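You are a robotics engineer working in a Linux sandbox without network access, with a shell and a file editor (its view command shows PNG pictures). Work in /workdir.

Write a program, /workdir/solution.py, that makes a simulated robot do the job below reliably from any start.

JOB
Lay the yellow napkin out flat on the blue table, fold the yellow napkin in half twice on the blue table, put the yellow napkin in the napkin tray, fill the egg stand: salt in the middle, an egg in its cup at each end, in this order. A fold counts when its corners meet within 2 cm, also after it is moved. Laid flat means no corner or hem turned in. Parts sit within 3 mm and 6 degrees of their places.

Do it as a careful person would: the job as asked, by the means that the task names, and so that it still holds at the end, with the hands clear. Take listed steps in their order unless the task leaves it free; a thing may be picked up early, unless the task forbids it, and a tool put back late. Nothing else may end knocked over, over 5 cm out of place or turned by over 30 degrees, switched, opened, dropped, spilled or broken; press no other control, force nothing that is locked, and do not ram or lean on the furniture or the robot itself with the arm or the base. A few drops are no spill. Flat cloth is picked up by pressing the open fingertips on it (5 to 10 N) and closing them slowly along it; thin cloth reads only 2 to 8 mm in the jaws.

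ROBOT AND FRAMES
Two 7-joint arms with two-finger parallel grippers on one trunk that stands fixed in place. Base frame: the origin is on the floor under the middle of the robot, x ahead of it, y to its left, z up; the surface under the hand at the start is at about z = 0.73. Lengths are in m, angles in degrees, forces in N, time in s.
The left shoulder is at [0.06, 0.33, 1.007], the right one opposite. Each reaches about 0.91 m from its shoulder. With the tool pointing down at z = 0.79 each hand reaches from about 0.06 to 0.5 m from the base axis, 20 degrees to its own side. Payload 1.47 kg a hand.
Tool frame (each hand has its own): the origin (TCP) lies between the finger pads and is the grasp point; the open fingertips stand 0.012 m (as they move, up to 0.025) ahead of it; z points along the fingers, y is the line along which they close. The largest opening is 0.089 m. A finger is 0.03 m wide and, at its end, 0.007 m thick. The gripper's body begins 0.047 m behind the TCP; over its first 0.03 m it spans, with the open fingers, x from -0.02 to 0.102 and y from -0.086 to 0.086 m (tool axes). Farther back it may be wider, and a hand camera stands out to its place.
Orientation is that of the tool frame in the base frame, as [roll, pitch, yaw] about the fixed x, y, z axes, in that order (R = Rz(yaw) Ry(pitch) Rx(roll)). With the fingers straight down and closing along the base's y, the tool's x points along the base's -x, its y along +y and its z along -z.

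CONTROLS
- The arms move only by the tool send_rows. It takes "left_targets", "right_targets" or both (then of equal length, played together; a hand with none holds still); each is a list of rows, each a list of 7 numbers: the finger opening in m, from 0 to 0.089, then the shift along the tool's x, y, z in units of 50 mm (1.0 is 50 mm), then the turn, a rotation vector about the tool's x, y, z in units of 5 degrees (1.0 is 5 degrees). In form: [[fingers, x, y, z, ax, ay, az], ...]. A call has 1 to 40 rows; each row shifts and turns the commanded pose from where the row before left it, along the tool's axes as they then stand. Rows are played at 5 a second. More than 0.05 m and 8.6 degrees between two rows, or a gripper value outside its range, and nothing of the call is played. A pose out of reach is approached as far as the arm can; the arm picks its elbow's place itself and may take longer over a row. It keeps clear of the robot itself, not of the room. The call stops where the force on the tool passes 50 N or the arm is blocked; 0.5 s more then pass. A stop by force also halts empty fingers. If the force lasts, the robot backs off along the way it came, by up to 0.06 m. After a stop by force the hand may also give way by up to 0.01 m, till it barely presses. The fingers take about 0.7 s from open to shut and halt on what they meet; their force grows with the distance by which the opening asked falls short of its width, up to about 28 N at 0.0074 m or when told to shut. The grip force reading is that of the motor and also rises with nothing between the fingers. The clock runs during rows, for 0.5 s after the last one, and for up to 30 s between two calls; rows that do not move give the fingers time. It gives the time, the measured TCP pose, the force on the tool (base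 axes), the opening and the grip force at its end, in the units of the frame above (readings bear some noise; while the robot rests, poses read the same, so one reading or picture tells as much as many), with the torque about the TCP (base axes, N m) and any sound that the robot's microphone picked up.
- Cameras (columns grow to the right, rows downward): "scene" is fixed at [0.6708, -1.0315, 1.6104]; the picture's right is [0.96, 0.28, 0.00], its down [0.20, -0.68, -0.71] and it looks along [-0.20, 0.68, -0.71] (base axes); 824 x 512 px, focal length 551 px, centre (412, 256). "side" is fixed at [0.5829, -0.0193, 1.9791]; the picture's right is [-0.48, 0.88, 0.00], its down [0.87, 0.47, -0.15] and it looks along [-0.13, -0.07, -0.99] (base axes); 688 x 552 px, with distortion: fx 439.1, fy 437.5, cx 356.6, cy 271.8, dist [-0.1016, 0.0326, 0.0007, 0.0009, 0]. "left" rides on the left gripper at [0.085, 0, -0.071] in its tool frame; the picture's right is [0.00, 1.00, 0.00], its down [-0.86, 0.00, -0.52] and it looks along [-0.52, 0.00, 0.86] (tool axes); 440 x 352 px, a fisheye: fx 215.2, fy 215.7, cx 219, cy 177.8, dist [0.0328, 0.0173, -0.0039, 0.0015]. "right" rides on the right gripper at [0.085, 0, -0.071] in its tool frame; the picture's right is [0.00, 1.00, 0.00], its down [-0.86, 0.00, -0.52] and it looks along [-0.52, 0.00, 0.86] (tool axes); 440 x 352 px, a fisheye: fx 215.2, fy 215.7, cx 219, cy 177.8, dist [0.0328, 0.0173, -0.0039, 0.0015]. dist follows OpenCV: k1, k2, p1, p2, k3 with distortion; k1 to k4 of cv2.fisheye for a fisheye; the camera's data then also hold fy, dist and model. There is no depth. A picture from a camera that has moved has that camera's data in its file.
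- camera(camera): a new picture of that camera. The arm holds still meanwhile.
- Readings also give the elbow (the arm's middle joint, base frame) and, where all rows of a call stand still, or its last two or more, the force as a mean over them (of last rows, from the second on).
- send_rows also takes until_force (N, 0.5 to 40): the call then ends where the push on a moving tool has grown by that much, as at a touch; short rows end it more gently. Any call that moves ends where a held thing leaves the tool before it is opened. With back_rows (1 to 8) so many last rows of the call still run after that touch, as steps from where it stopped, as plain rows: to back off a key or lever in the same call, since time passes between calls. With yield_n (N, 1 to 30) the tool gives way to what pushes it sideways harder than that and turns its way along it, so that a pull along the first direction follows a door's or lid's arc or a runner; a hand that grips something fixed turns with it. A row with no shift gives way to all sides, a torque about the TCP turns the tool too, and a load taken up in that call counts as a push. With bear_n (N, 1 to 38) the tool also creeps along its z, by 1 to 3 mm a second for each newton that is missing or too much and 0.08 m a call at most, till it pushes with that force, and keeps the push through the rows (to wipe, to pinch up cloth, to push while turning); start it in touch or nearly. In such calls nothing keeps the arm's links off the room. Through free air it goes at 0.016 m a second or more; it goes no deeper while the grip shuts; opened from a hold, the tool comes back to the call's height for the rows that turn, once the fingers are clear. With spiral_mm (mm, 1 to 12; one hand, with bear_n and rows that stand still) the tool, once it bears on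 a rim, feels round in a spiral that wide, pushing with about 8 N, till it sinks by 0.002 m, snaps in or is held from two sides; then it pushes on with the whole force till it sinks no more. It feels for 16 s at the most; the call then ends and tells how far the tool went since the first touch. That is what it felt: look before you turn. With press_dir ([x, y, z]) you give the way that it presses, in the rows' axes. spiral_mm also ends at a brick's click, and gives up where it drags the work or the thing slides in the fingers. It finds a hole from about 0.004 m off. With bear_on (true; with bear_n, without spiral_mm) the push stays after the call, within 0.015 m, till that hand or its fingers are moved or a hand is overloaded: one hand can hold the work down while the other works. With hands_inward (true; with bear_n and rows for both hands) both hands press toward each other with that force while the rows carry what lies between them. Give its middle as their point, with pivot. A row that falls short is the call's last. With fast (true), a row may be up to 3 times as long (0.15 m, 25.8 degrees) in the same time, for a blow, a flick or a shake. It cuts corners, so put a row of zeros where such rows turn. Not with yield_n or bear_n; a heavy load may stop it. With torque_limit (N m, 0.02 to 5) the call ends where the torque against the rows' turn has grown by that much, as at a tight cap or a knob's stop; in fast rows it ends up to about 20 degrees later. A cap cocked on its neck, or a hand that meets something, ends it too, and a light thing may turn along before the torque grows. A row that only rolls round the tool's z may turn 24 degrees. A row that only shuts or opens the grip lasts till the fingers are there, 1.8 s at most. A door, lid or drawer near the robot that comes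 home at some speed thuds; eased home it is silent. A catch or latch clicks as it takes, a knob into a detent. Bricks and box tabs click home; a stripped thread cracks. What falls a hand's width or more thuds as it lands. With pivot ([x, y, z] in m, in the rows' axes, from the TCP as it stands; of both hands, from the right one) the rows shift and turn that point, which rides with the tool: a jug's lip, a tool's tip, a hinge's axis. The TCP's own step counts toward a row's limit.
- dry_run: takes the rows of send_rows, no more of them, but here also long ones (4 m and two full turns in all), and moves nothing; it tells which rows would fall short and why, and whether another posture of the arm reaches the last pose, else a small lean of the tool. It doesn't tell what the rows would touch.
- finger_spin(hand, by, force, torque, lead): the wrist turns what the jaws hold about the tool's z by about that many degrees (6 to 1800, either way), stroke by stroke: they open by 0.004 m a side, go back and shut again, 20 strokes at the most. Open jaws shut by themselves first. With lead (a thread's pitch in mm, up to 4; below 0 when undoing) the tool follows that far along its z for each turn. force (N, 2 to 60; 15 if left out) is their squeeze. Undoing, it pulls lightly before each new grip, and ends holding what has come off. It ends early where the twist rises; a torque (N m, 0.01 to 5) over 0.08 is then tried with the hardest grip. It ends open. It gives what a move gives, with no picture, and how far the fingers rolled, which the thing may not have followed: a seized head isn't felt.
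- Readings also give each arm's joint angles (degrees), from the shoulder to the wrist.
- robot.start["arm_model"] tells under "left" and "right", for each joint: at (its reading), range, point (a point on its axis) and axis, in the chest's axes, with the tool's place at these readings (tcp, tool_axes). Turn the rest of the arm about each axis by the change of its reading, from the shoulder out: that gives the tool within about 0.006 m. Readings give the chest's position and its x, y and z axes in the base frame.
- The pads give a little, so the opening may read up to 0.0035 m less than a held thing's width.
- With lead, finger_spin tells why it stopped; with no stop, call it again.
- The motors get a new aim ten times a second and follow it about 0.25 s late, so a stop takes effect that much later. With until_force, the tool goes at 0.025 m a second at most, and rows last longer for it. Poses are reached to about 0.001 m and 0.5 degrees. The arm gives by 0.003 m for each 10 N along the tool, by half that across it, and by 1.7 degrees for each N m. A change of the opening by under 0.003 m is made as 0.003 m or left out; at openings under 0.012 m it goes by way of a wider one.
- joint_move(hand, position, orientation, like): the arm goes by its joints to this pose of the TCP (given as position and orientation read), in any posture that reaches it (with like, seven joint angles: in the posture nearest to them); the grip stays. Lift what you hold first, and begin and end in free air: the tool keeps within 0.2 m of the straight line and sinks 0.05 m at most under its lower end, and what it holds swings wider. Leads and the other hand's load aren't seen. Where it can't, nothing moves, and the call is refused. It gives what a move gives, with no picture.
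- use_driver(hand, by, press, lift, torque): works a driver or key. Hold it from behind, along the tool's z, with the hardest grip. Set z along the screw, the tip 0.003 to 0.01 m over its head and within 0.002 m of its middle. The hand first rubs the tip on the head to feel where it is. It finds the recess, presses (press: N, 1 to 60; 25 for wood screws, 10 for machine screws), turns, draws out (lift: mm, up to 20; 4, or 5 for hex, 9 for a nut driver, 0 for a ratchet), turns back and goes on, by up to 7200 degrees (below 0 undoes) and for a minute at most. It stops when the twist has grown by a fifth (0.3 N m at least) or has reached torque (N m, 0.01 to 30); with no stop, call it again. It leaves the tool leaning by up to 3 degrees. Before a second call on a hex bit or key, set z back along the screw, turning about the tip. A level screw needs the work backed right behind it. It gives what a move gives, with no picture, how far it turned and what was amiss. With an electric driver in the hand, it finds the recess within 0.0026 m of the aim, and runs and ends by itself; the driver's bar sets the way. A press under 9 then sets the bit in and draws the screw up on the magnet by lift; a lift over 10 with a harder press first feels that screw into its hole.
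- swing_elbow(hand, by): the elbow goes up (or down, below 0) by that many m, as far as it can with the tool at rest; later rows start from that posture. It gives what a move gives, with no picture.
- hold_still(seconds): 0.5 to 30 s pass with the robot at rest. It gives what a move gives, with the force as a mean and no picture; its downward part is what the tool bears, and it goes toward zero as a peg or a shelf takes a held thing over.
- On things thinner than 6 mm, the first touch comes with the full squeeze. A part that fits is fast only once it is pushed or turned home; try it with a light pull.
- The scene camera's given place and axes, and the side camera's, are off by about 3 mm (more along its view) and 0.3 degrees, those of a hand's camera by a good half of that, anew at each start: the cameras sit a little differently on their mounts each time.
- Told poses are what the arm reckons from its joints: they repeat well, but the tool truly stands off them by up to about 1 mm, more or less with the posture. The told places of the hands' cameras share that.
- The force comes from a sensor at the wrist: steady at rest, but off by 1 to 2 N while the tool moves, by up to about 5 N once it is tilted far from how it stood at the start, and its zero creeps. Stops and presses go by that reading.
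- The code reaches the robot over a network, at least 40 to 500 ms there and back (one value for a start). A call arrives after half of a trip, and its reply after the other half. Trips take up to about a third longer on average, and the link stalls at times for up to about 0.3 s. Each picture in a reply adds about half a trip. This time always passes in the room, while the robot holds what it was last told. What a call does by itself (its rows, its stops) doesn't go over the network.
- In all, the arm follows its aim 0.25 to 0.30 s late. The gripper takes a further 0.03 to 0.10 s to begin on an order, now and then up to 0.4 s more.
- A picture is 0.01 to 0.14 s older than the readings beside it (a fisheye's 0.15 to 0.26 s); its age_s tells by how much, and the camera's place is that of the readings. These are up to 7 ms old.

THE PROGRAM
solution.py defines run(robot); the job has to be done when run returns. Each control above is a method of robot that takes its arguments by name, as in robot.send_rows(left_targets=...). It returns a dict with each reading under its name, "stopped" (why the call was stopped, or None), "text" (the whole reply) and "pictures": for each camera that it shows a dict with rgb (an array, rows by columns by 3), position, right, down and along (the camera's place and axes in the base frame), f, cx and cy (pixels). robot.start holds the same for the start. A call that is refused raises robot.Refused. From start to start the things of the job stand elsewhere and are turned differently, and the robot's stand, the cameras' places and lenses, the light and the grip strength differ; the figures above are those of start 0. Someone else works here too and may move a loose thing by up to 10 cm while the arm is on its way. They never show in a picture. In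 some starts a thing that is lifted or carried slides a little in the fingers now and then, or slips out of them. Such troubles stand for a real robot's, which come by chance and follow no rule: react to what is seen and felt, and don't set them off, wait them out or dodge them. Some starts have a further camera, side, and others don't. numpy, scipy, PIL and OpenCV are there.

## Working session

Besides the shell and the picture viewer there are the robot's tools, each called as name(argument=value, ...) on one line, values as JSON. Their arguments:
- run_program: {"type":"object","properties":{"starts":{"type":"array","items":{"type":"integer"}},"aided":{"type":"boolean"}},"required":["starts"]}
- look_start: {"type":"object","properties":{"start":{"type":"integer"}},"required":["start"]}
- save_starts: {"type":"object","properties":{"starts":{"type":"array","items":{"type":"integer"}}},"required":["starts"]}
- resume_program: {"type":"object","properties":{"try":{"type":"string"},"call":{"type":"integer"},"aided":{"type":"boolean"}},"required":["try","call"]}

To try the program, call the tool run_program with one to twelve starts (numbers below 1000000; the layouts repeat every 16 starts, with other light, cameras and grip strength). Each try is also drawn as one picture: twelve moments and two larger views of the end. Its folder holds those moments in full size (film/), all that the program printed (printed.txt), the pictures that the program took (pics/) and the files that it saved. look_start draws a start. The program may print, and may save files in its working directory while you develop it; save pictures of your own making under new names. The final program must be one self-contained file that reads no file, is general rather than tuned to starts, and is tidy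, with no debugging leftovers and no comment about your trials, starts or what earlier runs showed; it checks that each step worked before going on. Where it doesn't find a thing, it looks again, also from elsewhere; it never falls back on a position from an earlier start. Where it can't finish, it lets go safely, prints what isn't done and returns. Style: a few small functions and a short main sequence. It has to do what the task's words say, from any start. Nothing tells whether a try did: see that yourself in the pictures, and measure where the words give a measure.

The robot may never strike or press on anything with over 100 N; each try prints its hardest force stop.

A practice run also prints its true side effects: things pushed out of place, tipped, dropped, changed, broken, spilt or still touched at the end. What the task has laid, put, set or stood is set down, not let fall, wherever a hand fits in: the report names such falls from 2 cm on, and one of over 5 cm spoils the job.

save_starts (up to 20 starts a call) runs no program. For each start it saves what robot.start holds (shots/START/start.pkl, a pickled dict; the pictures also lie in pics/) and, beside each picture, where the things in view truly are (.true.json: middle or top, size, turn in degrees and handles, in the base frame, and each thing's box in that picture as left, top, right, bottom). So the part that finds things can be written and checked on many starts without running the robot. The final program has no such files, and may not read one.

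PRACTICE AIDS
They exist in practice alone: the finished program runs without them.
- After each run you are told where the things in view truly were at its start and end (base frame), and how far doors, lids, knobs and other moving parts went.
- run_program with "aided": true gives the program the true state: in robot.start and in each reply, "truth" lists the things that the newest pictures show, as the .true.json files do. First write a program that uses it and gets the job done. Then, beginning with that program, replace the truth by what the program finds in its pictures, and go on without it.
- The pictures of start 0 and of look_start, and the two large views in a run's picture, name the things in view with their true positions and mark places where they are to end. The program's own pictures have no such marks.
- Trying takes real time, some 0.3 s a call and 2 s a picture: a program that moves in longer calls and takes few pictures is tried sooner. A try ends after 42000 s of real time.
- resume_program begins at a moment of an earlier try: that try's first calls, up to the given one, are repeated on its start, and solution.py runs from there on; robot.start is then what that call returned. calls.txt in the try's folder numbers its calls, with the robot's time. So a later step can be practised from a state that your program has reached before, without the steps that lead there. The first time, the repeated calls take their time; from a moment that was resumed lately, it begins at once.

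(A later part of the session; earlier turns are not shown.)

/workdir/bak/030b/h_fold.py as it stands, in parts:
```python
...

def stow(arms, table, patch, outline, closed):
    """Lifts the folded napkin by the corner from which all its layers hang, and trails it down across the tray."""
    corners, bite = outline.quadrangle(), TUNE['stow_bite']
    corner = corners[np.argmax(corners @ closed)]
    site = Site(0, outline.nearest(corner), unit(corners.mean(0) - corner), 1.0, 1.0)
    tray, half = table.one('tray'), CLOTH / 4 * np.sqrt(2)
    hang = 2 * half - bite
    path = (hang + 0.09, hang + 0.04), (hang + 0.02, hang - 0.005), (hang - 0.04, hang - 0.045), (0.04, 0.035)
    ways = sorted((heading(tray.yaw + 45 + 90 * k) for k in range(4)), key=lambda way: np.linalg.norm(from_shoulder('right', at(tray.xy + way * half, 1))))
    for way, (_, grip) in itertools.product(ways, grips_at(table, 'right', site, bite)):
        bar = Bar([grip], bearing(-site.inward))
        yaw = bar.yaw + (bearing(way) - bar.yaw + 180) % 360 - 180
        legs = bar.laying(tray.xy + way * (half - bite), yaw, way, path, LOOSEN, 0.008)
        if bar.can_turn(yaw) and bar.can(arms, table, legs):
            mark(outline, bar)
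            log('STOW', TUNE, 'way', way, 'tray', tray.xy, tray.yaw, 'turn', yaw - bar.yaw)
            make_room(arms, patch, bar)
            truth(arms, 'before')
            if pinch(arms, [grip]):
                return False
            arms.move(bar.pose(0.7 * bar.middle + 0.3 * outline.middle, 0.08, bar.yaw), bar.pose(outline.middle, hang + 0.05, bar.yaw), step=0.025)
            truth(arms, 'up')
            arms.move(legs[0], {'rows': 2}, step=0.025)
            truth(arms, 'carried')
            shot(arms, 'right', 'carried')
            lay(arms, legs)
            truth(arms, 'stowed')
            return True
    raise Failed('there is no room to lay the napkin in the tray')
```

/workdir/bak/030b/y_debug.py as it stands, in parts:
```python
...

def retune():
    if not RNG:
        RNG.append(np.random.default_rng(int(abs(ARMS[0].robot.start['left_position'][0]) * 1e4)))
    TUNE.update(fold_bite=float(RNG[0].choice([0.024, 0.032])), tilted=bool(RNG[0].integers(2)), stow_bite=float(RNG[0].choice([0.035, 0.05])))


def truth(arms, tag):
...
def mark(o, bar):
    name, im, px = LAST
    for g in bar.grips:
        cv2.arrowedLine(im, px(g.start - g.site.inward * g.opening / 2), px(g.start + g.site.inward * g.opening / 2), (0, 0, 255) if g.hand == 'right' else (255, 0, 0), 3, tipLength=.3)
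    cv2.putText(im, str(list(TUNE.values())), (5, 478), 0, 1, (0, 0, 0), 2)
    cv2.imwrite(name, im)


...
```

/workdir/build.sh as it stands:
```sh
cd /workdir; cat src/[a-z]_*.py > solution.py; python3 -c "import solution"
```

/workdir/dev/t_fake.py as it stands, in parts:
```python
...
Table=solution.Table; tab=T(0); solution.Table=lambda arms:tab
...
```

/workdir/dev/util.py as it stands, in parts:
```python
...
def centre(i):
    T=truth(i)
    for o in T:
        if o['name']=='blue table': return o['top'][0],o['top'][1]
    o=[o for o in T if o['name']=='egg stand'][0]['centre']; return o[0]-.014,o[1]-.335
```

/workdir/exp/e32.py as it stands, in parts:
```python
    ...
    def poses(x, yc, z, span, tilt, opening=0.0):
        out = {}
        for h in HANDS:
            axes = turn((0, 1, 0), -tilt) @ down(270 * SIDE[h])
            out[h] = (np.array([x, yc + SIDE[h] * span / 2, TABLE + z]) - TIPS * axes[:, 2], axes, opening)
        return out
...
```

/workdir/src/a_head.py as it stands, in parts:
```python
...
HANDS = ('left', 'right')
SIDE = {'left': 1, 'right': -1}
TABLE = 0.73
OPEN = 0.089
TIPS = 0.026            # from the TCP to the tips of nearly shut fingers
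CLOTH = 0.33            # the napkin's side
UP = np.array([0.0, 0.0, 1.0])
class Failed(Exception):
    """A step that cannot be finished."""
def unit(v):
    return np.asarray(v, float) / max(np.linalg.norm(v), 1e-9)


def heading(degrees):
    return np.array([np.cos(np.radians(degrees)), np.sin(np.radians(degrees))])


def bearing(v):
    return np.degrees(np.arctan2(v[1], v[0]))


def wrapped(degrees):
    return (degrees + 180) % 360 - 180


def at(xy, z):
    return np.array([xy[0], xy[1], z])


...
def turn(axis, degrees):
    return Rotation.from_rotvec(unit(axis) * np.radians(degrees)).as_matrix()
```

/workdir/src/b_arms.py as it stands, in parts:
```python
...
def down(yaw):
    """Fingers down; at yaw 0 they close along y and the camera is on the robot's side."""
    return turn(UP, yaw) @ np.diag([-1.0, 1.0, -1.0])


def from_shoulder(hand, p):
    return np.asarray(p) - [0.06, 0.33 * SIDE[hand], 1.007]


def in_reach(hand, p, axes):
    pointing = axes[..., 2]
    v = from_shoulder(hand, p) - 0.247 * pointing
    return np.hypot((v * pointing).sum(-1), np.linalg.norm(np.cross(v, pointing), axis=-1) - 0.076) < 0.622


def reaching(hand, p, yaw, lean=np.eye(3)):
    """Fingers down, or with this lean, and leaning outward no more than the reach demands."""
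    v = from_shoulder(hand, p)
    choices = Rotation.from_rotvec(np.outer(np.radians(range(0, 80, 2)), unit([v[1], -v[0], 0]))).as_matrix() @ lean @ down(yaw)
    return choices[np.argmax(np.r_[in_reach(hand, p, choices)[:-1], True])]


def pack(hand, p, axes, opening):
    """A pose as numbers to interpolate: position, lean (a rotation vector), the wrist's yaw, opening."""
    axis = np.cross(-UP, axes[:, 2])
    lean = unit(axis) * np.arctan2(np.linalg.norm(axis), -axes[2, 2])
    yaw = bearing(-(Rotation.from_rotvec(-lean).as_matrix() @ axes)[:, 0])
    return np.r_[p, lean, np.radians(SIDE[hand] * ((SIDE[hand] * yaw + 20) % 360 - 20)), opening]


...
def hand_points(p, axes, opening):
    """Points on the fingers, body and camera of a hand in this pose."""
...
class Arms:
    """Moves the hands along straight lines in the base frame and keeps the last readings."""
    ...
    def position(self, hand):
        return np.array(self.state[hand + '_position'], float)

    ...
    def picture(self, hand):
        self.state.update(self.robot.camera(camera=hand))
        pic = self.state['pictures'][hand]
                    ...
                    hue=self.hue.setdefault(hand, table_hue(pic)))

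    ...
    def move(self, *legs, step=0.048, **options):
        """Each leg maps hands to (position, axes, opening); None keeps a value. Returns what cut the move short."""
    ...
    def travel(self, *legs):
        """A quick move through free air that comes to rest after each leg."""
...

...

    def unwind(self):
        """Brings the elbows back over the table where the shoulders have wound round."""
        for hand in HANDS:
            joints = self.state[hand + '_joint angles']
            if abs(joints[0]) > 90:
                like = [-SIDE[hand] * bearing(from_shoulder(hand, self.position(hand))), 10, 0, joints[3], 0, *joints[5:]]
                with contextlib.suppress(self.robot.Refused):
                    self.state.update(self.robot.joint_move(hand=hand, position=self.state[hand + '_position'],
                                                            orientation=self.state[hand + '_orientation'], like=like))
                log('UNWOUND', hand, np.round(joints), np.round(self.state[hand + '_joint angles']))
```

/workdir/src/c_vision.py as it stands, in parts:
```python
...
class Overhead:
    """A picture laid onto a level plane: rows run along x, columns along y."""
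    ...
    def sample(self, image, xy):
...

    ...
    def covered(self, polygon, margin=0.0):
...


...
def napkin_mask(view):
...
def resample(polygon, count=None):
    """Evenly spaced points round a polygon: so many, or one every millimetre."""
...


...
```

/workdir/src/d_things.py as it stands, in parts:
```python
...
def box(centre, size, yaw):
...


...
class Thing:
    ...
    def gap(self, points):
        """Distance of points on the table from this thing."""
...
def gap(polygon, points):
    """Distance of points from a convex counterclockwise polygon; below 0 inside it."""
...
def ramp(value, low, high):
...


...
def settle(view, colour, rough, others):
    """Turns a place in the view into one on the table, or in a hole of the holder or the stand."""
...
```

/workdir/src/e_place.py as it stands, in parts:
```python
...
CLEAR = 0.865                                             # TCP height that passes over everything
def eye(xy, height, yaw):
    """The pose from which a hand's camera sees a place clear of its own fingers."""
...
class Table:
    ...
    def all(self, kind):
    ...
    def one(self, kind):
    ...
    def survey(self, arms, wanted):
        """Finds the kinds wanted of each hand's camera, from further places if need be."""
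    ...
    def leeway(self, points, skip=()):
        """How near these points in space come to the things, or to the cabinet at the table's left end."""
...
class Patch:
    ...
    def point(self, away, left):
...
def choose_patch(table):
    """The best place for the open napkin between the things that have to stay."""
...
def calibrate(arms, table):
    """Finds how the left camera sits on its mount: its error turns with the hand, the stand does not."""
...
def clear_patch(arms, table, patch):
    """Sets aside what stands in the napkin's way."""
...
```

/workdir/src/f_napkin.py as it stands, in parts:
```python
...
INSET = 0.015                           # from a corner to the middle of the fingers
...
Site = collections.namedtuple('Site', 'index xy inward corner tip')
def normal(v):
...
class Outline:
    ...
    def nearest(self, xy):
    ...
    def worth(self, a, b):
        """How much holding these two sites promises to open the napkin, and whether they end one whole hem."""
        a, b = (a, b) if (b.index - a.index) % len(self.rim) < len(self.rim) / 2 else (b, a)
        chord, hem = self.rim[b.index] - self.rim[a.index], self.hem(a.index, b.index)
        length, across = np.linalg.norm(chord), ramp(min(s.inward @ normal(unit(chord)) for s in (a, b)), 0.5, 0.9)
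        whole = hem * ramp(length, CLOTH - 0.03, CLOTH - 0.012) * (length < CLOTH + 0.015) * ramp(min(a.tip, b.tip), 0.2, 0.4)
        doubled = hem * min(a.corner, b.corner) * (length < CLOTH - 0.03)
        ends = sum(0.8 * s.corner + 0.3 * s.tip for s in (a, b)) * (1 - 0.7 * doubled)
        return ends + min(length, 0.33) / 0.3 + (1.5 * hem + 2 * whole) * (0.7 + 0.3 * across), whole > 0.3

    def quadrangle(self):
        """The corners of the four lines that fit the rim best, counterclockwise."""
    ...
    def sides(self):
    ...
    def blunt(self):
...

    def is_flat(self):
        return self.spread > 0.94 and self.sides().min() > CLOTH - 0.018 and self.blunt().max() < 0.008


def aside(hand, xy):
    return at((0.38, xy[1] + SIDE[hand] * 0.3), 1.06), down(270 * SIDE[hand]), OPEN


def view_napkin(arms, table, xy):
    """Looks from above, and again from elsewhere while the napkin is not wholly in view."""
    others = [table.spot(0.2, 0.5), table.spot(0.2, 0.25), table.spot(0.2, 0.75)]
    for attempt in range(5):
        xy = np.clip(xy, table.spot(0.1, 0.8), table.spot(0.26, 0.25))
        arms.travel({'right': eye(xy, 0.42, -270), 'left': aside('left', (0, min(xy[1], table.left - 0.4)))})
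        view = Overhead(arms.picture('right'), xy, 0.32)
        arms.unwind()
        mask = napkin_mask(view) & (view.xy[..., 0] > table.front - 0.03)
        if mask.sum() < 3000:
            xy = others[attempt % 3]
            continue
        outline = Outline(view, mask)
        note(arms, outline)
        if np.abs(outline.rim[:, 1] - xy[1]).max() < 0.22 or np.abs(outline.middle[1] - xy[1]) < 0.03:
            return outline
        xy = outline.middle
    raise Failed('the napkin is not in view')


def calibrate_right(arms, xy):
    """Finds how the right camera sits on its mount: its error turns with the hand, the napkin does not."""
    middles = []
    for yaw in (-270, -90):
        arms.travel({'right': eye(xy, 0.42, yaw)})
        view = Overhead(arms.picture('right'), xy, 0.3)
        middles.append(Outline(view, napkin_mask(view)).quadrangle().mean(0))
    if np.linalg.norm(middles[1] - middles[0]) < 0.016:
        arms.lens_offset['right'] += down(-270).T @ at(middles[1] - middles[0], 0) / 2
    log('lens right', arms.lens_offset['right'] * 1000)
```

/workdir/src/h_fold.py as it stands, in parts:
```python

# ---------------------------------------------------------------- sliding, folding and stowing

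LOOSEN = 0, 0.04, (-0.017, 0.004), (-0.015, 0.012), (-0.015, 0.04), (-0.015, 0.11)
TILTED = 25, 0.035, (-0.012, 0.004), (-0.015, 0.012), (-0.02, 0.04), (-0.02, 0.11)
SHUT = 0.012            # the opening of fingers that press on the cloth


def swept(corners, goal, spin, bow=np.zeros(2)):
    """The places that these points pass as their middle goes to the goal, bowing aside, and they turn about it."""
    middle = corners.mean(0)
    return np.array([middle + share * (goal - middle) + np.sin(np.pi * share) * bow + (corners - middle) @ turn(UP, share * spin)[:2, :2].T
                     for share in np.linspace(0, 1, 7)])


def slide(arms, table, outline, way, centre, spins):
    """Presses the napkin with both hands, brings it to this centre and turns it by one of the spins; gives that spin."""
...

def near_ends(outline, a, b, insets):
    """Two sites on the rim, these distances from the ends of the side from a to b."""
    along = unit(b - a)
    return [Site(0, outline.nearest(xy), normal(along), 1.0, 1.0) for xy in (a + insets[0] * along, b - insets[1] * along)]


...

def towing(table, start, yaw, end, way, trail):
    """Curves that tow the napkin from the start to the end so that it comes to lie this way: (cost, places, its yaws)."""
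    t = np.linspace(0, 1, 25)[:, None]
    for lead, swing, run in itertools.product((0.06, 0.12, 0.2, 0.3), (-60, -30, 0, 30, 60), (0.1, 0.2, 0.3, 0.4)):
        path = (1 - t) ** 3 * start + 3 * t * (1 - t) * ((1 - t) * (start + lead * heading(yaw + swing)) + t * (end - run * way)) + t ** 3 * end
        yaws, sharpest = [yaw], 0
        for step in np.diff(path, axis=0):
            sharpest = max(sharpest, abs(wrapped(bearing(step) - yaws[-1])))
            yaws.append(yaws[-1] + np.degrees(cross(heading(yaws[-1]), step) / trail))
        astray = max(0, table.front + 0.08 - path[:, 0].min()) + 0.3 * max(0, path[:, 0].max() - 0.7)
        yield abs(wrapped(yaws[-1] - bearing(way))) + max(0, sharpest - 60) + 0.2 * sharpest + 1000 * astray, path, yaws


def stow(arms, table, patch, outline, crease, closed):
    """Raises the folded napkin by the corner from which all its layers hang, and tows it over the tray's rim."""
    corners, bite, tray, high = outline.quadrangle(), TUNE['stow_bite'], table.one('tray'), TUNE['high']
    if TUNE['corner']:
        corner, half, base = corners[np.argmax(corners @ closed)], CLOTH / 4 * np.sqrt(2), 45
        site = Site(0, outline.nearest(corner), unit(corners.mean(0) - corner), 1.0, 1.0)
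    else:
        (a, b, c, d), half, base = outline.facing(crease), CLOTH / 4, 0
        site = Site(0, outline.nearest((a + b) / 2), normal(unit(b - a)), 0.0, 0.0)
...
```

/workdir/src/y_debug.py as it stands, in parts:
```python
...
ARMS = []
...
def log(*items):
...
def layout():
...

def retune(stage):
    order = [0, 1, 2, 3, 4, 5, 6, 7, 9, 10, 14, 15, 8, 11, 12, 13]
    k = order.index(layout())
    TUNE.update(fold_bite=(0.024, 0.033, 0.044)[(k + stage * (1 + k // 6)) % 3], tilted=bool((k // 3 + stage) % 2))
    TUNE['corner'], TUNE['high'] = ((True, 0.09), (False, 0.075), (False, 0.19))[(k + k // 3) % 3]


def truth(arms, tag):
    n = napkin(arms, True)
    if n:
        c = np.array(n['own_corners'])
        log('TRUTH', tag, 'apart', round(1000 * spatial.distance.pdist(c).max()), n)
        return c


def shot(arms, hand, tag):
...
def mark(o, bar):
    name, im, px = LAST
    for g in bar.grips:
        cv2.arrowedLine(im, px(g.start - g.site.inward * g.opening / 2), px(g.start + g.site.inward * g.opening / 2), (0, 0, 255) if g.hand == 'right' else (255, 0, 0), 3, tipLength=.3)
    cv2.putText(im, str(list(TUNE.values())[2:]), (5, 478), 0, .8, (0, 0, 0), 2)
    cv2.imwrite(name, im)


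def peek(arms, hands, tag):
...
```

```bash
cd /workdir; python3 - <<'EOF'
import re
# ---- arms
s=open('src/b_arms.py').read()
i=s.index("    def unwind(self):")
s=s[:i]+'''    def settle(self, poses):
        """Takes empty hands to these poses high over the table, by the joints if an arm has wound itself up."""
        self.travel(poses)
        for hand in [*poses] * 2:
            p, axes, _ = poses[hand]
            inward = -SIDE[hand] * bearing(from_shoulder(hand, p))
            like = [inward, 0, 0, 110, 0, 70, inward - 180 + SIDE[hand] * np.degrees(pack(hand, p, axes, 0)[6])]
            strain = np.abs(np.subtract(self.state[hand + '_joint angles'], like))[[0, 2, 3, 6]].max()
            if strain > 85 or np.linalg.norm(self.position(hand) - p) > 0.015:
                log('WOUND', hand, np.round(self.state[hand + '_joint angles']), np.round(like), self.position(hand) - p)
                with contextlib.suppress(self.robot.Refused):
                    angles = Rotation.from_matrix(axes).as_euler('xyz', degrees=True)
                    self.state.update(self.robot.joint_move(hand=hand, position=list(p), orientation=list(angles), like=like))
                    log('UNWOUND', hand, np.round(self.state[hand + '_joint angles']))
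'''
s=s.replace('''def pack(hand, p, axes, opening):''','''def wrist_allows(hand, xy, yaw):
    """Whether the wrist's last joint keeps off its ends with the hand at this place and yaw."""
    return abs(SIDE[hand] * (yaw - bearing(from_shoulder(hand, at(xy, 0)))) - 180) < 168


def pack(hand, p, axes, opening):''')
open('src/b_arms.py','w').write(s)

s=open('src/f_napkin.py').read()
s=s.replace('''        whole = hem * ramp(length, CLOTH - 0.03, CLOTH - 0.012) * (length < CLOTH + 0.015) * ramp(min(a.tip, b.tip), 0.2, 0.4)''',
'''        whole = hem * across * ramp(length, CLOTH - 0.03, CLOTH - 0.012) * (length < CLOTH + 0.015) * ramp(min(a.tip, b.tip), 0.2, 0.4)''')
i=s.index("    def is_flat(self):"); j=s.index("def aside(")
s=s[:i]+'''    def is_flat(self, slack=0.0):
        return self.spread > 0.95 - 3 * slack and self.sides().min() > CLOTH - 0.016 - slack and self.blunt().max() < 0.009 + slack

    def is_folded(self, times):
        """Whether the rim has the size that so many true folds leave."""
        wanted = CLOTH / np.repeat([1 + (times > 0), 1 + (times > 1)], 2)
        return np.abs(np.sort(self.sides()) - wanted - 0.003).max() < 0.02 and self.spread > 0.88 / 2 ** times


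'''+s[j:]
s=s.replace('''        arms.travel({'right': eye(xy, 0.42, -270), 'left': aside('left', (0, min(xy[1], table.left - 0.4)))})
        view = Overhead(arms.picture('right'), xy, 0.32)
        arms.unwind()
''','''        arms.settle({'right': eye(xy, 0.42, -270), 'left': aside('left', (0, min(xy[1], table.left - 0.4)))})
        view = Overhead(arms.picture('right'), xy, 0.32)
''')
i=s.index("def calibrate_right(")
s=s[:i]+'''def calibrate_right(arms, xy):
    """Finds how the right camera sits on its mount: its error turns with the hand, the napkin does not."""
    views = []
    for yaw, half in ((-90, 0.1), (-270, 0.085)):
        p = at(xy + 0.085 * heading(yaw), 1.06)
        arms.travel({'right': (p, down(yaw), OPEN)})
        views.append(Overhead(arms.picture('right'), xy, half).yellow)
    match = ndimage.zoom(cv2.matchTemplate(*views, cv2.TM_CCOEFF_NORMED), 121 / 31, order=3)
    shift = (np.array(np.unravel_index(match.argmax(), match.shape)) - 60) / 4000
    if match.max() > 0.8:
        arms.lens_offset['right'] += down(-270).T @ at(shift, 0) / 2
    log('lens right', arms.lens_offset['right'] * 1000, match.max())


def near_corner(arms, hand, expected, way):
    """The napkin's corner beside this hand, at the end from which this way leads; None if it is not near the place."""
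    view = Overhead(arms.picture(hand), expected, 0.11)
    inward, steps = -SIDE[hand] * normal(way), np.arange(-0.05, 0.08, 0.001)
    cloth = view.sample(napkin_mask(view).astype(np.float32), expected + steps[:, None, None] * way + steps[:, None] * inward) > 0.5
    i, j = np.unravel_index(np.where(cloth, np.add.outer(steps, steps), 1).argmin(), cloth.shape)
    if min(i, j) < 10 or max(i, j) > 90:
        return None
    return expected + np.median(steps[cloth[:, j + 8:j + 36].argmax(0)]) * way + np.median(steps[cloth[i + 8:i + 32].argmax(1)]) * inward


def is_unmoved(arms, hand, outline, xy):
    """Whether this hand's camera shows the napkin's rim near this place where the outline has it."""
    view = Overhead(arms.picture(hand), xy, 0.09)
    drawn, near = view.covered(outline.rim), np.linalg.norm(view.xy - xy, axis=-1) < 0.045
    seen = napkin_mask(view) & near
    overlap = (drawn & seen).sum() / (drawn & near | seen).sum()
    log('unmoved', overlap)
    return overlap > 0.6
'''
open('src/f_napkin.py','w').write(s)
EOF
cat > src/g_cloth.py <<'EOF'


# ---------------------------------------------------------------- handling cloth

HELD = 0.0011           # the jaws read more than this with cloth between them
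MARGIN = 0.008          # from the cloth's edge to the finger that starts outside it
HEM_BITE = 0.026
TUNE = dict(height=0.005, lean=0, inset=0.015, bite=0.04)
# Ways to let go: the opening, then the hand's distances from the end and its heights as it leaves.
STROKE = 0.03, (-0.013, 0.003), (-0.05, 0.003), (-0.05, 0.04), (-0.05, 0.11)
LOOSEN = 0.045, (-0.019, 0.004), (-0.019, 0.012), (-0.019, 0.04), (-0.019, 0.11)
LEANS = Rotation.from_euler('YX', sorted(itertools.product(range(-25, 46, 5), (0, -4, 4, -8, 8)),
                                         key=lambda lean: abs(lean[0]) + 4 * abs(lean[1])), degrees=True).as_matrix()


def tips_at(xy, height, axes, opening):
    """The pose that puts the fingertips over this place, with the hand's lowest point so high above the table."""
    p = at(xy, 0) - TIPS * axes[:, 2]
    return p + UP * (TABLE + height - hand_points(p, axes, opening)[:, 2].min()), axes, opening


class Grip:
    """A pinch across the cloth's edge: one finger starts just outside it, the other stands a bite inside."""

    def __init__(self, hand, site, yaw, bite):
        self.hand, self.site, self.yaw, self.bite = hand, site, yaw, bite
        self.opening, self.start, self.xy = bite + MARGIN, site.xy + site.inward * (bite - MARGIN) / 2, site.xy + site.inward * bite
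        choices = down(yaw) @ LEANS
        reached = in_reach(hand, at(self.start, TABLE + 0.005) - TIPS * choices[..., 2], choices)
        self.axes, self.reached = choices[reached.argmax()], reached.any()

    def pose(self, xy, height, opening):
        """The hand over this place; of leaning fingers, the low corners count."""
        return tips_at(xy - self.axes[:2, 0] * np.clip(-0.03 * self.axes[2, 0], -0.01, 0.01), height, self.axes, opening)

    def open(self, height):
        return self.pose(self.start, height, self.opening)

    def shut(self, height):
        return self.pose(self.xy, height, 0.0)

    def cost(self, table):
        room, outer = table.leeway(hand_points(*self.open(0))), self.site.xy - MARGIN * self.site.inward
        if not self.reached or room < 0.002 or outer[0] < table.front + 0.006:
            return np.inf
        return 4 * abs(self.axes[2, 1]) + 0.6 * abs(self.axes[2, 0]) + 30 * max(0, 0.008 - room)


def grips_at(table, hand, site, bite):
    """The ways in which this hand can pinch at a site, each with its cost."""
    yaws = SIDE[hand] * ((SIDE[hand] * (bearing(site.inward) + 90) + 5) % 180 - 5 + np.array([0, 180]))
    grips = [Grip(hand, site, yaw, bite) for yaw in yaws if abs(yaw) < 335 and wrist_allows(hand, site.xy, yaw)]
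    return [(cost, grip) for cost, grip in ((grip.cost(table), grip) for grip in grips) if cost < np.inf]


class Bar:
    """One or two grips that move as a whole; facing along its yaw, the left hand is on the left."""

    def __init__(self, grips, yaw=None):
        self.grips, self.hands = grips, [g.hand for g in grips]
        self.middle, self.span = np.mean([g.xy for g in grips], 0), np.linalg.norm(grips[0].xy - grips[-1].xy)
        self.yaw = (bearing(grips[0].xy - grips[1].xy) + 90) % 360 - 180 if yaw is None else yaw

    def each(self, pose):
        return {g.hand: pose(g) for g in self.grips}

    def pose(self, middle, height, yaw, opening=0.0, lean=0):
        """The hands with the bar's middle over this place; with a lean, the fingers point ahead by so much."""
        def pose(g):
            xy, tilt = middle + turn(UP, yaw - self.yaw)[:2, :2] @ unit(g.xy - self.middle) * self.span / 2, turn(at(heading(yaw - 90), 0), lean)
            return tips_at(xy, height, reaching(g.hand, at(xy, TABLE + height) + tilt @ UP * TIPS, g.yaw + yaw - self.yaw, tilt), opening)
        return self.each(pose)

    def can_turn(self, yaw, xy):
        return all(-8 < SIDE[g.hand] * (g.yaw + yaw - self.yaw) < 335 and wrist_allows(g.hand, xy, g.yaw + yaw - self.yaw) for g in self.grips)

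    def laying(self, end, yaw, way, path, release, floor=0.0):
        """Poses that lead along this way to the end and let go there."""
        opening, *leaving = release
        return [self.pose(end - back * way, floor + height, yaw, width)
                for steps, width in (((*path, (0, 0.005)), 0.0), (leaving, opening)) for back, height in steps]

    def can(self, arms, table, legs):
        """Whether the hands reach the cloth and then these poses, clear of each other and of the things."""
        above, on = (self.each(lambda g: g.open(height)) for height in (0.12, 0))
        return all(is_clear(table, leg) for leg in (on, *legs)) and arms.can(above, on, *legs[:-3])


def is_clear(table, poses):
    """Whether hands in these poses are clear of the things and of each other."""
    bodies = [hand_points(*pose) for pose in poses.values()]
    return table.leeway(np.concatenate(bodies)) > 0.002 and (len(bodies) == 1 or spatial.distance.cdist(*bodies).min() > 0.012)


def holding(arms, hands):
    return [h for h in hands if arms.width(h) > HELD]


def let_go(arms, hands):
    arms.move({'rows': 2, **{h: (None, None, 0.035) for h in hands}}, {'step': 0.02, **{h: (arms.position(h) + UP * 0.04,) for h in hands}},
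              {h: (at(arms.position(h), max(CLEAR, arms.position(h)[2] + 0.04)),) for h in hands})


def approach(arms, patch, bar):
    """Brings the bar's hands over their sites, and the other hand out of the way. Gives whether they got there."""
    make_room(arms, patch, bar)
    return not arms.travel(bar.each(lambda g: g.open(0.12)))


def make_room(arms, patch, bar):
    for hand in set(HANDS) - set(bar.hands):
        arms.travel({hand: (at(arms.position(hand), max(arms.position(hand)[2] + 0.03, CLEAR)), None, OPEN)}, {hand: aside(hand, patch.centre)})


def pinch(arms, bar):
    """Presses on the cloth, gathers it between the fingers and lifts it a little. Gives the grips that failed, and then lets go."""
    if arms.move(bar.each(lambda g: g.open(0.02)), {**bar.each(lambda g: g.open(0.003)), 'step': 0.009}):
        let_go(arms, bar.hands)
        return bar.grips
    arms.move({'rows': 5, **bar.each(lambda g: ())}, bear_n=10)
    arms.move({'rows': round(bar.grips[0].opening / 0.005), **bar.each(lambda g: (arms.position(g.hand) + at(g.xy - g.start, 0), None, 0.0))}, bear_n=10)
    widths = np.array([arms.width(h) for h in bar.hands])
    arms.move(bar.each(lambda g: (g.shut(0.025)[0] + at(g.xy - g.start, 0) * 0.6,)), step=0.012)
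    log('pinch', [(g.hand[0], np.round(g.xy, 3).tolist(), round(g.yaw), np.round(g.axes[2, :2], 2).tolist()) for g in bar.grips], widths, np.array([arms.width(h) for h in bar.hands]))
    peek(arms, bar.hands, 'lift')
    failed = [g for g in bar.grips if not HELD < arms.width(g.hand) < 0.02]
    if failed:
        arms.move(bar.each(lambda g: g.shut(0.005)), step=0.015)
        arms.move({**bar.each(lambda g: g.open(0.003)), 'rows': 4}, {**bar.each(lambda g: g.open(0.04)), 'step': 0.02}, bar.each(lambda g: g.open(0.12)))
    return failed


def lifting(bar, over, goal, yaw, hang):
    """Poses that raise the napkin over this place and take it, turning, to the goal."""
    stages = (0.7 * bar.middle + 0.3 * over, 0.4, 0), (0.3 * bar.middle + 0.4 * over + 0.3 * goal, 0.8, 0.25), ((over + goal) / 2, 1, 0.6), (goal, 1, 1)
    return [bar.pose(xy, share * (hang + 0.01), bar.yaw + part * (yaw - bar.yaw)) for xy, share, part in stages]


def stretch(arms, bar, middle, height, yaw, span):
    """Draws the hands apart to this span, or till the cloth between them is taut."""
    if span > bar.span + 0.006:
        bar.span = span
        arms.move(bar.pose(middle, height, yaw), step=0.005, until_force=2)
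        tips = [arms.position(h) + TIPS * arms.axes(h)[:, 2] for h in HANDS]
        bar.span = min(span, np.linalg.norm(tips[0] - tips[1]) - 0.005 * bool(arms.state['stopped']))
    log('stretched', bar.span, [arms.width(h) for h in HANDS])


def lay(arms, legs):
    *path, end, opened, stroked, raised, clear = legs
    arms.move(*path, {**end, 'step': 0.015}, {'rows': 1}, step=0.035)
    log('tips', np.array([arms.position(h) + TIPS * arms.axes(h)[:, 2] for h in end]), [arms.width(h) for h in end])
    truth(arms, 'laid')
    arms.move({**opened, 'rows': 2}, {'rows': 1})
    peek(arms, list(end), 'open')
    arms.move({**stroked, 'step': 0.01}, {**raised, 'step': 0.02}, clear)


# ---------------------------------------------------------------- laying the napkin out

def spreading(table, patch, bar, whole, toward):
    """How far the napkin hangs from this bar, where the bar starts to lay it in the patch, and its poses from there.

    It is laid toward the robot, or else away from it, so that its free end is drawn over the table's front edge.
    """
    hang = np.hypot(CLOTH, 0 if whole else CLOTH - 2 * INSET - bar.span) - bar.grips[0].bite
    side = sum(SIDE[g.hand] * g.site.corner for g in bar.grips) * max(0, 0.12 - bar.span / 2) * (bar.span > 0)
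    if toward:
        way, end = -patch.away, patch.point(0.025 - CLOTH / 2, 0)
        path = (hang + 0.04, hang + 0.01), (hang - 0.04, hang - 0.04), (0.04, 0.03)
    else:
        way, end = patch.away, patch.point(min(hang + 0.01 - CLOTH / 2, 0.76 - patch.centre[0]), side)
        back = min(hang + 0.08, end[0] - table.front + 0.04)
        path = (back, hang + 0.01), (back - 0.02, hang - 0.08), (0.04, 0.03)
    trails_inward = facing(bar) * (way @ patch.away) < 0
    return hang, end - path[0][0] * way, bar.laying(end, patch.yaw, way, path, LOOSEN if trails_inward else STROKE)


def facing(bar):
    """1 if the cloth lies ahead of the bar's grips, -1 if it lies behind them."""
    return np.mean([g.site.inward for g in bar.grips], 0) @ heading(bar.yaw)


def bars(table, patch, outline, avoid, chance):
    """Ways to take hold of the napkin: (how much it promises to open it, the bar, whether that holds a whole hem)."""
    sites, bite = outline.sites(), 0.04 if outline.spread < 0.35 else 0.032 if outline.spread < 0.75 else HEM_BITE
    luck = [chance() - 1.5 * sum(np.linalg.norm(s.xy - xy) < 0.02 for xy in avoid)
            - 0.4 * ramp((s.xy - patch.centre) @ patch.away, 0.06, 0.14) * (1 - s.corner) for s in sites]
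    options = {h: [grips_at(table, h, site, bite) for site in sites] for h in HANDS}
    for i, j in itertools.combinations(range(len(sites)), 2):
        if 0.12 < np.linalg.norm(sites[i].xy - sites[j].xy) < 0.35:
            worth, whole = outline.worth(sites[i], sites[j])
            for left, right in ((i, j), (j, i)):
                for (cost, a), (more, b) in itertools.product(options['left'][left], options['right'][right]):
                    bar = Bar([a, b])
                    roomy = bar.span > 0.115 + 0.09 * ramp(abs(bar.yaw), 40, 80) and abs(bar.yaw) < 115
                    if roomy and bar.can_turn(patch.yaw, patch.centre):
                        yield worth + luck[i] + luck[j] - cost - more - abs(bar.yaw) / 200 - 0.2 * whole * facing(bar), bar, whole
    for hand, (i, site) in itertools.product(HANDS, enumerate(sites)):
        for cost, grip in options[hand][i]:
            yield 0.8 * site.corner + 0.3 * site.tip + luck[i] - cost - 0.5, Bar([grip], patch.yaw), False


def choose_bar(arms, table, patch, outline, choices, may_come_back):
    """The best of these bars that the arms can work, whether it holds a whole hem, and whether to lay toward the robot."""
    budget = {1: 8, 2: 24}
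    for merit, bar, whole in sorted(choices, key=lambda choice: -choice[0]):
        toward = may_come_back and whole and facing(bar) > 0.5
        if budget[len(bar.grips)] and is_clear(table, bar.each(lambda g: g.open(0))):
            budget[len(bar.grips)] -= 1
            hang, start, legs = spreading(table, patch, bar, whole, toward)
            if bar.can(arms, table, lifting(bar, outline.middle, start, patch.yaw, hang) + legs):
                log('BAR', merit, 'whole' if whole else '', 'toward' if toward else '', round(bar.yaw), bar.span, [round(float(g.site.corner), 2) for g in bar.grips], 'facing', facing(bar), budget)
                mark(outline, bar)
                return bar, whole, toward
    raise Failed('there is no room to take hold of the napkin')


def spread(arms, table, patch, outline, bar, whole, toward):
    """Lifts the napkin, draws it taut and lays it down. Gives the grips that failed to take hold."""
    failed = pinch(arms, bar) if approach(arms, patch, bar) else bar.grips
    if failed:
        return failed
    hang, start, _ = spreading(table, patch, bar, whole, toward)
    arms.move(*lifting(bar, outline.middle, start, patch.yaw, hang), step=0.04)
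    if len(holding(arms, bar.hands)) == 2:
        stretch(arms, bar, start, hang + 0.01, patch.yaw, CLOTH - 2 * INSET if whole else min(bar.span + 0.2, CLOTH - 0.012))
    lay_down(arms, table, patch, bar, whole, toward)
    return []


def lay_down(arms, table, patch, bar, whole, toward):
    """Lays the napkin in the patch with those of the bar's hands that still hold it."""
    held = [g for g in bar.grips if g.hand in holding(arms, bar.hands)]
    if not held:
        return let_go(arms, bar.hands)
    if len(held) < len(bar.grips):
        log('LOST ONE')
        bar, whole, toward = Bar(held, bar.yaw), False, False
        make_room(arms, patch, bar)
    lay(arms, spreading(table, patch, bar, whole, toward)[2])


def lay_flat(arms, table, patch, outline):
    """Spreads the napkin again and again till it lies flat; gives its outline."""
    avoid, toward, rng = [], False, np.random.default_rng(0)
    for attempt in range(9):
        if outline.is_flat(0.002 * max(0, attempt - 3)):
            return outline
        choices = bars(table, patch, outline, avoid, lambda: rng.uniform(0, 0.2))
        bar, whole, toward = choose_bar(arms, table, patch, outline, choices, not toward)
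        failed = spread(arms, table, patch, outline, bar, whole, toward)
        avoid, toward = (avoid + [g.site.xy for g in failed], False) if failed else ([], toward)
        outline = view_napkin(arms, table, patch.centre)
    if not outline.is_flat(0.012):
        raise Failed('the napkin does not lie flat')
    return outline
EOF
python3 - <<'EOF'
s=open('/workdir/src/h_fold.py').read()
i=s.index("def swept("); j=s.index("def near_ends("); k=s.index("def towing("); l=s.index("def stow(")
head='''

# ---------------------------------------------------------------- sliding, folding and stowing

SHUT = 0.012            # the opening of fingers that press on the cloth


'''
fold='''def choose_lane(table, patch, width):
    """The point on the table's front edge and the yaw from which a strip of this width has the most room."""
    def merit(lane):
        y, yaw = lane
        strip = box((table.front, y) + 0.12 * heading(yaw), (0.24, width), yaw)
        return min(0.025, table.room(resample(strip, 80)).min()) - 0.05 * abs(y - patch.centre[1]) - 0.0003 * abs(yaw)
    y, yaw = max(itertools.product(patch.centre[1] + np.linspace(-0.05, 0.05, 21), range(-12, 13, 4)), key=merit)
    return np.array([table.front, y]), yaw


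def end_bars(table, corners, inset, bite):
    """The bars that hold the side between these two corners, the left one first; those with outward cameras lead."""
    along = unit(corners[1] - corners[0])
    sites = [Site(0, xy + SIDE[h] * inset * along, normal(along), 1.0, 1.0) for h, xy in zip(HANDS, corners)]
    pairs = itertools.product(*(grips_at(table, h, site, bite) for h, site in zip(HANDS, sites)))
    return [Bar([a, b]) for (_, a), (_, b) in pairs if min(abs(a.yaw), abs(b.yaw)) > 200]


def doubling(bar, edge, yaw, out):
    """Where the free end comes to lie, and the poses that hang it over the table's edge, drag it there and turn back."""
    hang, way, skew = CLOTH - bar.grips[0].bite, heading(yaw), bar.span / 2 * abs(np.sin(np.radians(yaw)))
    end, start = edge + (0.035 + skew) * way, edge - (out + skew) * way
    forth = [bar.pose(start, hang + 0.01, yaw), bar.pose(start, 0.18 if out > 0 else hang, yaw), bar.pose(end + 0.02 * way, 0.15 if out > 0 else hang - 0.04, yaw),
             bar.pose(end + (hang - 0.07) * way, 0.13, yaw, lean=TUNE['lean'])]
    return end, forth + [bar.pose(end + ahead * way, height, yaw) for ahead, height in ((0.165, 0.125), (0.12, 0.1), (0.08, 0.065))]


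def plan_fold(arms, table, outline, corners, lane, bite):
    """The inset from the corners, and the distance in front of the table, with which the arms can make a fold."""
    for inset, out in itertools.product((TUNE['inset'], 0.022), (0.04, 0.02, -0.02)):
        for bar in end_bars(table, corners, inset, bite):
            end, legs = doubling(bar, *lane, out)
            rising = lifting(bar, outline.middle, lane[0], lane[1], CLOTH - bite)
            if bar.can(arms, table, rising + legs + bar.laying(end + 0.015 * heading(lane[1]), lane[1], -heading(lane[1]), (), LOOSEN)):
                return bar, inset, out


def near_corners(arms, expected, way, width):
    """Both near corners, each seen by the hand beside it; None unless they are this far apart."""
    corners = [near_corner(arms, h, xy, way) for h, xy in zip(HANDS, expected)]
    log('corners', *corners, 'expected', np.array(expected))
    if all(xy is not None for xy in corners) and abs(np.linalg.norm(corners[0] - corners[1]) - width) < 0.02:
        return np.array(corners)


def fold(arms, table, patch, outline, way, bite, weights):
    """Hangs the napkin from the side that this way leads from, lays its lower half down and the upper half back on it.

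    The weights tell how much the left and the right corners count. Gives False if the hands cannot get at that side.
    """
    corners = outline.facing(-way)[:2]
    width = np.linalg.norm(corners[1] - corners[0])
    edge, yaw = lane = choose_lane(table, patch, width)
    plan = plan_fold(arms, table, outline, corners, lane, bite)
    if not plan or not approach(arms, patch, plan[0]):
        return False
    bar, inset, out = plan
    corners = near_corners(arms, corners, heading(bar.yaw), width)
    if corners is None:
        return True
    bar = next(iter(end_bars(table, corners, inset, bite)), bar)
    mark(outline, bar)
    log('FOLD', TUNE, 'inset', inset, 'out', out, 'lane', edge, yaw, 'span', bar.span)
    truth(arms, 'before')
    if pinch(arms, bar):
        return True
    (end, legs), offsets = doubling(bar, edge, yaw, out), np.array([1, -1]) * (bar.span / 2 + inset)
    arms.move(*lifting(bar, outline.middle, edge, yaw, CLOTH - bite)[:-1], legs[0], step=0.04)
    truth(arms, 'hung')
    for attempt in range(3):
        if len(holding(arms, HANDS)) == 2:
            arms.move(*legs, {'rows': 2}, step=0.035)
        if len(holding(arms, HANDS)) < 2:
            lay_down(arms, table, patch, bar, False, False)
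            return True
        expected = end + np.outer(offsets, heading(yaw + 90))
        lower = near_corners(arms, expected, heading(yaw), 2 * offsets[0])
        for h in HANDS:
            shot(arms, h, 'look' + h)
        truth(arms, 'look')
        if lower is not None:
            break
    lower = expected if lower is None else lower
    yaw = bearing(lower[0] - lower[1]) - 90
    reach = bite - (0.015 if bite < 0.03 else 0.022) + 0.6 * (TUNE['height'] - 0.005)
    middle = weights @ (lower - np.outer(offsets, heading(yaw + 90))) + reach * heading(yaw)
    log('aim', middle, yaw, reach)
    lay(arms, bar.laying(middle, yaw, -heading(yaw), ((0.02, 0.035 - TUNE['height']),), LOOSEN, TUNE['height'] - 0.005))
    truth(arms, 'released')
    return True


def fold_in_half(arms, table, patch, outline, folds, way, weights):
    """Adds a fold to so many, sliding the napkin within reach if need be; gives its outline then."""
    for attempt in range(4):
        if not fold(arms, table, patch, outline, way, (HEM_BITE, TUNE['bite'])[folds], np.array(weights)):
            a, b, c, d = outline.facing(-way)
            skew = wrapped(bearing(a + d - b - c) - 90 - patch.yaw)
            way = heading(bearing(way) + slide(arms, table, outline, way, patch.point(0.01, 0), [-skew, 0]))
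        outline = view_napkin(arms, table, patch.centre)
        if not outline.is_folded(folds):
            break
    return outline


'''
stow='''def stow(arms, table, patch, outline, closed):
    """Raises the folded napkin by the corner from which all its layers hang, and tows it over the tray's rim."""
    corners, bite, tray = outline.quadrangle(), 0.04, table.one('tray')
    corner, ahead = corners[np.argmax(corners @ closed)], CLOTH / 4 * np.sqrt(2) - bite + 0.008
    site = Site(0, outline.nearest(corner), unit(corners.mean(0) - corner), 1.0, 1.0)
    ways = [heading(tray.yaw + 45 + 90 * k) for k in range(4)]
    tows = [tow for way in ways for tow in towing(table, site.xy + bite * site.inward, bearing(-site.inward), tray.xy + ahead * way, way)]
    choices = [(path, yaws, Bar([grip], yaws[0])) for _, path, yaws in sorted(tows, key=lambda tow: tow[0])[:60] for _, grip in grips_at(table, 'right', site, bite)]
    for path, yaws, bar in [c for c in choices if all(map(c[2].can_turn, c[1], c[0]))][:16]:
        gone = np.r_[0, np.cumsum(np.linalg.norm(np.diff(path, axis=0), axis=1))]
        heights = np.minimum(0.09, np.minimum(0.03 + 1.5 * gone, 0.013 + 0.9 * (gone[-1] - gone)))
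        legs = [bar.pose(*stage) for stage in zip(path[1:-1], heights[1:], yaws[1:])] + bar.laying(path[-1], yaws[-1], heading(yaws[-1]), (), LOOSEN, 0.008)
        if bar.can(arms, table, legs[:-5:2] + legs[-5:]):
            mark(outline, bar)
            log('STOW', 'tray', tray.xy, tray.yaw, 'turn', yaws[-1] - yaws[0], 'final', wrapped(yaws[-1] - tray.yaw) % 90)
            if approach(arms, patch, bar) and is_unmoved(arms, 'right', outline, bar.middle) and not pinch(arms, bar):
                truth(arms, 'lifted')
                arms.move(*legs[:-6], step=0.025)
                lay(arms, legs[-6:])
                truth(arms, 'stowed')
            return
    raise Failed('there is no room to lay the napkin in the tray')
'''
tow=s[k:l].replace("def towing(table, start, yaw, end, way, trail):","def towing(table, start, yaw, end, way):").replace("/ trail))","/ 0.135))")
open('/workdir/src/h_fold.py','w').write(head+s[i:j]+fold+tow+stow)
EOF
cat > src/z_main.py <<'EOF'


def run(robot):
    arms = Arms(robot)
    ARMS.append(arms)
    try:
        table = Table(arms)
        patch = choose_patch(table)
        retune()
        log('PATCH', patch.centre, patch.yaw, 'front', table.front, 'tray', table.one('tray').xy, table.one('tray').yaw, TUNE)
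        calibrate(arms, table)
        clear_patch(arms, table, patch)
        calibrate_right(arms, view_napkin(arms, table, patch.centre).middle)
        outline = lay_flat(arms, table, patch, view_napkin(arms, table, patch.centre))
        log('FLAT')
        outline = fold_in_half(arms, table, patch, outline, 0, patch.away, (0.5, 0.5))
        log('HALF', outline.is_folded(1))
        if not 0.4 < outline.spread < 0.62:
            return
        spin = slide(arms, table, outline, patch.away, patch.centre, (-75, 75, -60, 60, -50, 50))
        side = int(np.sign(spin))
        outline = view_napkin(arms, table, patch.centre)
        outline = fold_in_half(arms, table, patch, outline, 1, heading(patch.yaw + spin - 90 * side), (0.0, 1.0)[::side])
        log('QUARTER', outline.is_folded(2))
        if not 0.2 < outline.spread < 0.35:
            return
        for attempt in range(2):
            table.survey(arms, {'right': ['tray']})
            stow(arms, table, patch, outline, np.array([1, side]))
            outline = view_napkin(arms, table, (table.one('tray').xy + outline.middle) / 2)
            log('IN TRAY', table.one('tray').gap(outline.rim).max())
            if table.one('tray').gap(outline.middle) < 0:
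                break
    except Exception:
        import traceback
        log(*traceback.format_exc().split('\n')[-6:])
EOF
python3 - <<'EOF'
s=open('/workdir/src/y_debug.py').read()
i=s.index("def retune("); j=s.index("def truth(")
s=s[:i]+'''def retune():
    k = [0, 1, 2, 3, 4, 5, 6, 7, 9, 10, 14, 15, 8, 11, 12, 13].index(layout())
    TUNE.update(height=(0.005, 0.018)[k % 2], lean=(0, 40)[k // 2 % 2], inset=(0.015, 0.009)[(k // 4 + k // 2) % 2], bite=(0.034, 0.04, 0.046)[k % 3])


'''+s[j:]
s=s.replace("str(list(TUNE.values())[2:])","str(list(TUNE.values()))")
open('/workdir/src/y_debug.py','w').write(s)
EOF
sh build.sh; cat dev/fake.py; cat dev/t_fake.py; grep -n "^def paint" -A25 dev/synth.py; grep -n unwind -r src
```

```text
"""kinematic stand-in for syntax checks; napkin views come from a list of pictures"""
import numpy as np,pickle,sys
from scipy.spatial.transform import Rotation as R
from util import truth,load
class Fake:
    class Refused(Exception): pass
    def __init__(s,i,pics=None):
        s.start=pickle.load(open(f'/workdir/shots/{i}/start.pkl','rb')); s.start['truth']=truth(i); s.r=dict(s.start); s.pics=pics or []
    def play(s,k,r):
        n=0; f=3 if k.get('fast') else 1
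        for h in('left','right'):
            rows=k.get(h+'_targets')
            if not rows: continue
            assert len(rows)<=40; n=len(rows)
            p=np.array(r[h+'_position']); A=R.from_euler('xyz',r[h+'_orientation'],degrees=True)
            for w in rows:
                assert np.linalg.norm(w[1:4])<=f*1.0001 and np.linalg.norm(w[4:])*5<=f*8.6 and 0<=w[0]<=.089,w
                p=p+A.apply(np.array(w[1:4])*.05); A=A*R.from_rotvec(np.array(w[4:])*5,degrees=True)
            r[h+'_position']=p.tolist(); r[h+'_orientation']=A.as_euler('xyz',degrees=True).tolist(); r[h+'_width']=max(.002,w[0])
        r['time']+=.2*n+.6
    def send_rows(s,**k):
        s.play(k,s.r); return dict(s.r)
    def dry_run(s,**k):
        s.play(dict(k,fast=True),dict(s.r)); return dict(text='every row is in reach')
    def camera(s,camera):
        s.r['time']+=.4
        napkin=camera=='right' and s.pics and abs(s.r['right_position'][2]-1.079)<.003
        r=dict(s.r); r['pictures']={camera:s.pics.pop(0) if napkin else dict(s.start['pictures'][camera])}; return r
import sys,os,time,glob
sys.path.insert(0,'/workdir'); sys.path.insert(0,'/workdir/dev')
os.makedirs('/tmp/fk',exist_ok=True); os.chdir('/tmp/fk'); os.system('rm -f /tmp/fk/*')
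from fake import Fake
from util import load
from synth import paint
import solution
fs=[load(f) for f in sorted(glob.glob('/workdir/runs/005_start0/pics/*_right.png'))[2:]]
pics=([] if os.environ.get("FLAT") else [fs[0],fs[2]])+[paint(fs[2],(.453,-.188),(.324,.33),3),paint(fs[2],(.535,-.188),(.165,.33),3),paint(fs[2],(.453,-.188),(.33,.165),3),paint(fs[2],(.535,-.188),(.165,.167),3),paint(fs[2],(.43,-.45),(.165,.167),3)]
solution.calibrate=solution.clear_patch=lambda *a:0
import t_room
def T(arms):
    t=t_room.table(0); t.things=[x for x in t.things if x.kind in solution.BLOCKS or x.xy[1]>.1]; return t
Table=solution.Table; tab=T(0); solution.Table=lambda arms:tab
t=time.time()
try: solution.run(Fake(0,pics))
finally: print(time.time()-t); os.system("sed 's/own=.*//' log.txt | cut -c1-250 | tail -%s"%(sys.argv[1] if len(sys.argv)>1 else 30))
4:def paint(pic,centre,size,yaw=0):
5-    pic=dict(pic); pic.pop('tints',None); im=cv2.resize(pic['rgb'],None,fx=4,fy=4)
6-    c,s=np.cos(np.radians(yaw)),np.sin(np.radians(yaw))
7-    def fill(x0,x1,y0,y1,col):
8-        P=np.array([[x0,y0],[x1,y0],[x1,y1],[x0,y1]]); P=np.concatenate([np.linspace(a,b,30) for a,b in zip(P,np.roll(P,-1,0))])
9-        P=P@np.array([[c,s],[-s,c]])+centre
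10-        cv2.fillPoly(im,[np.round(project(pic,np.c_[P,np.full(len(P),.73)])*4).astype(np.int32)],col)
11-    a,b=size[0]/2,size[1]/2
12-    fill(-.2,.2,-.2,.2,(125,160,195)); fill(-a,a,-b,b,(190,150,30))
13-    for o in(.042,.162,.282):
14-        if o+.025<2*a: fill(-a+o,-a+o+.025,-b,b,(205,200,175))
15-    pic['rgb']=cv2.resize(im,None,fx=.25,fy=.25,interpolation=cv2.INTER_AREA); return pic
```

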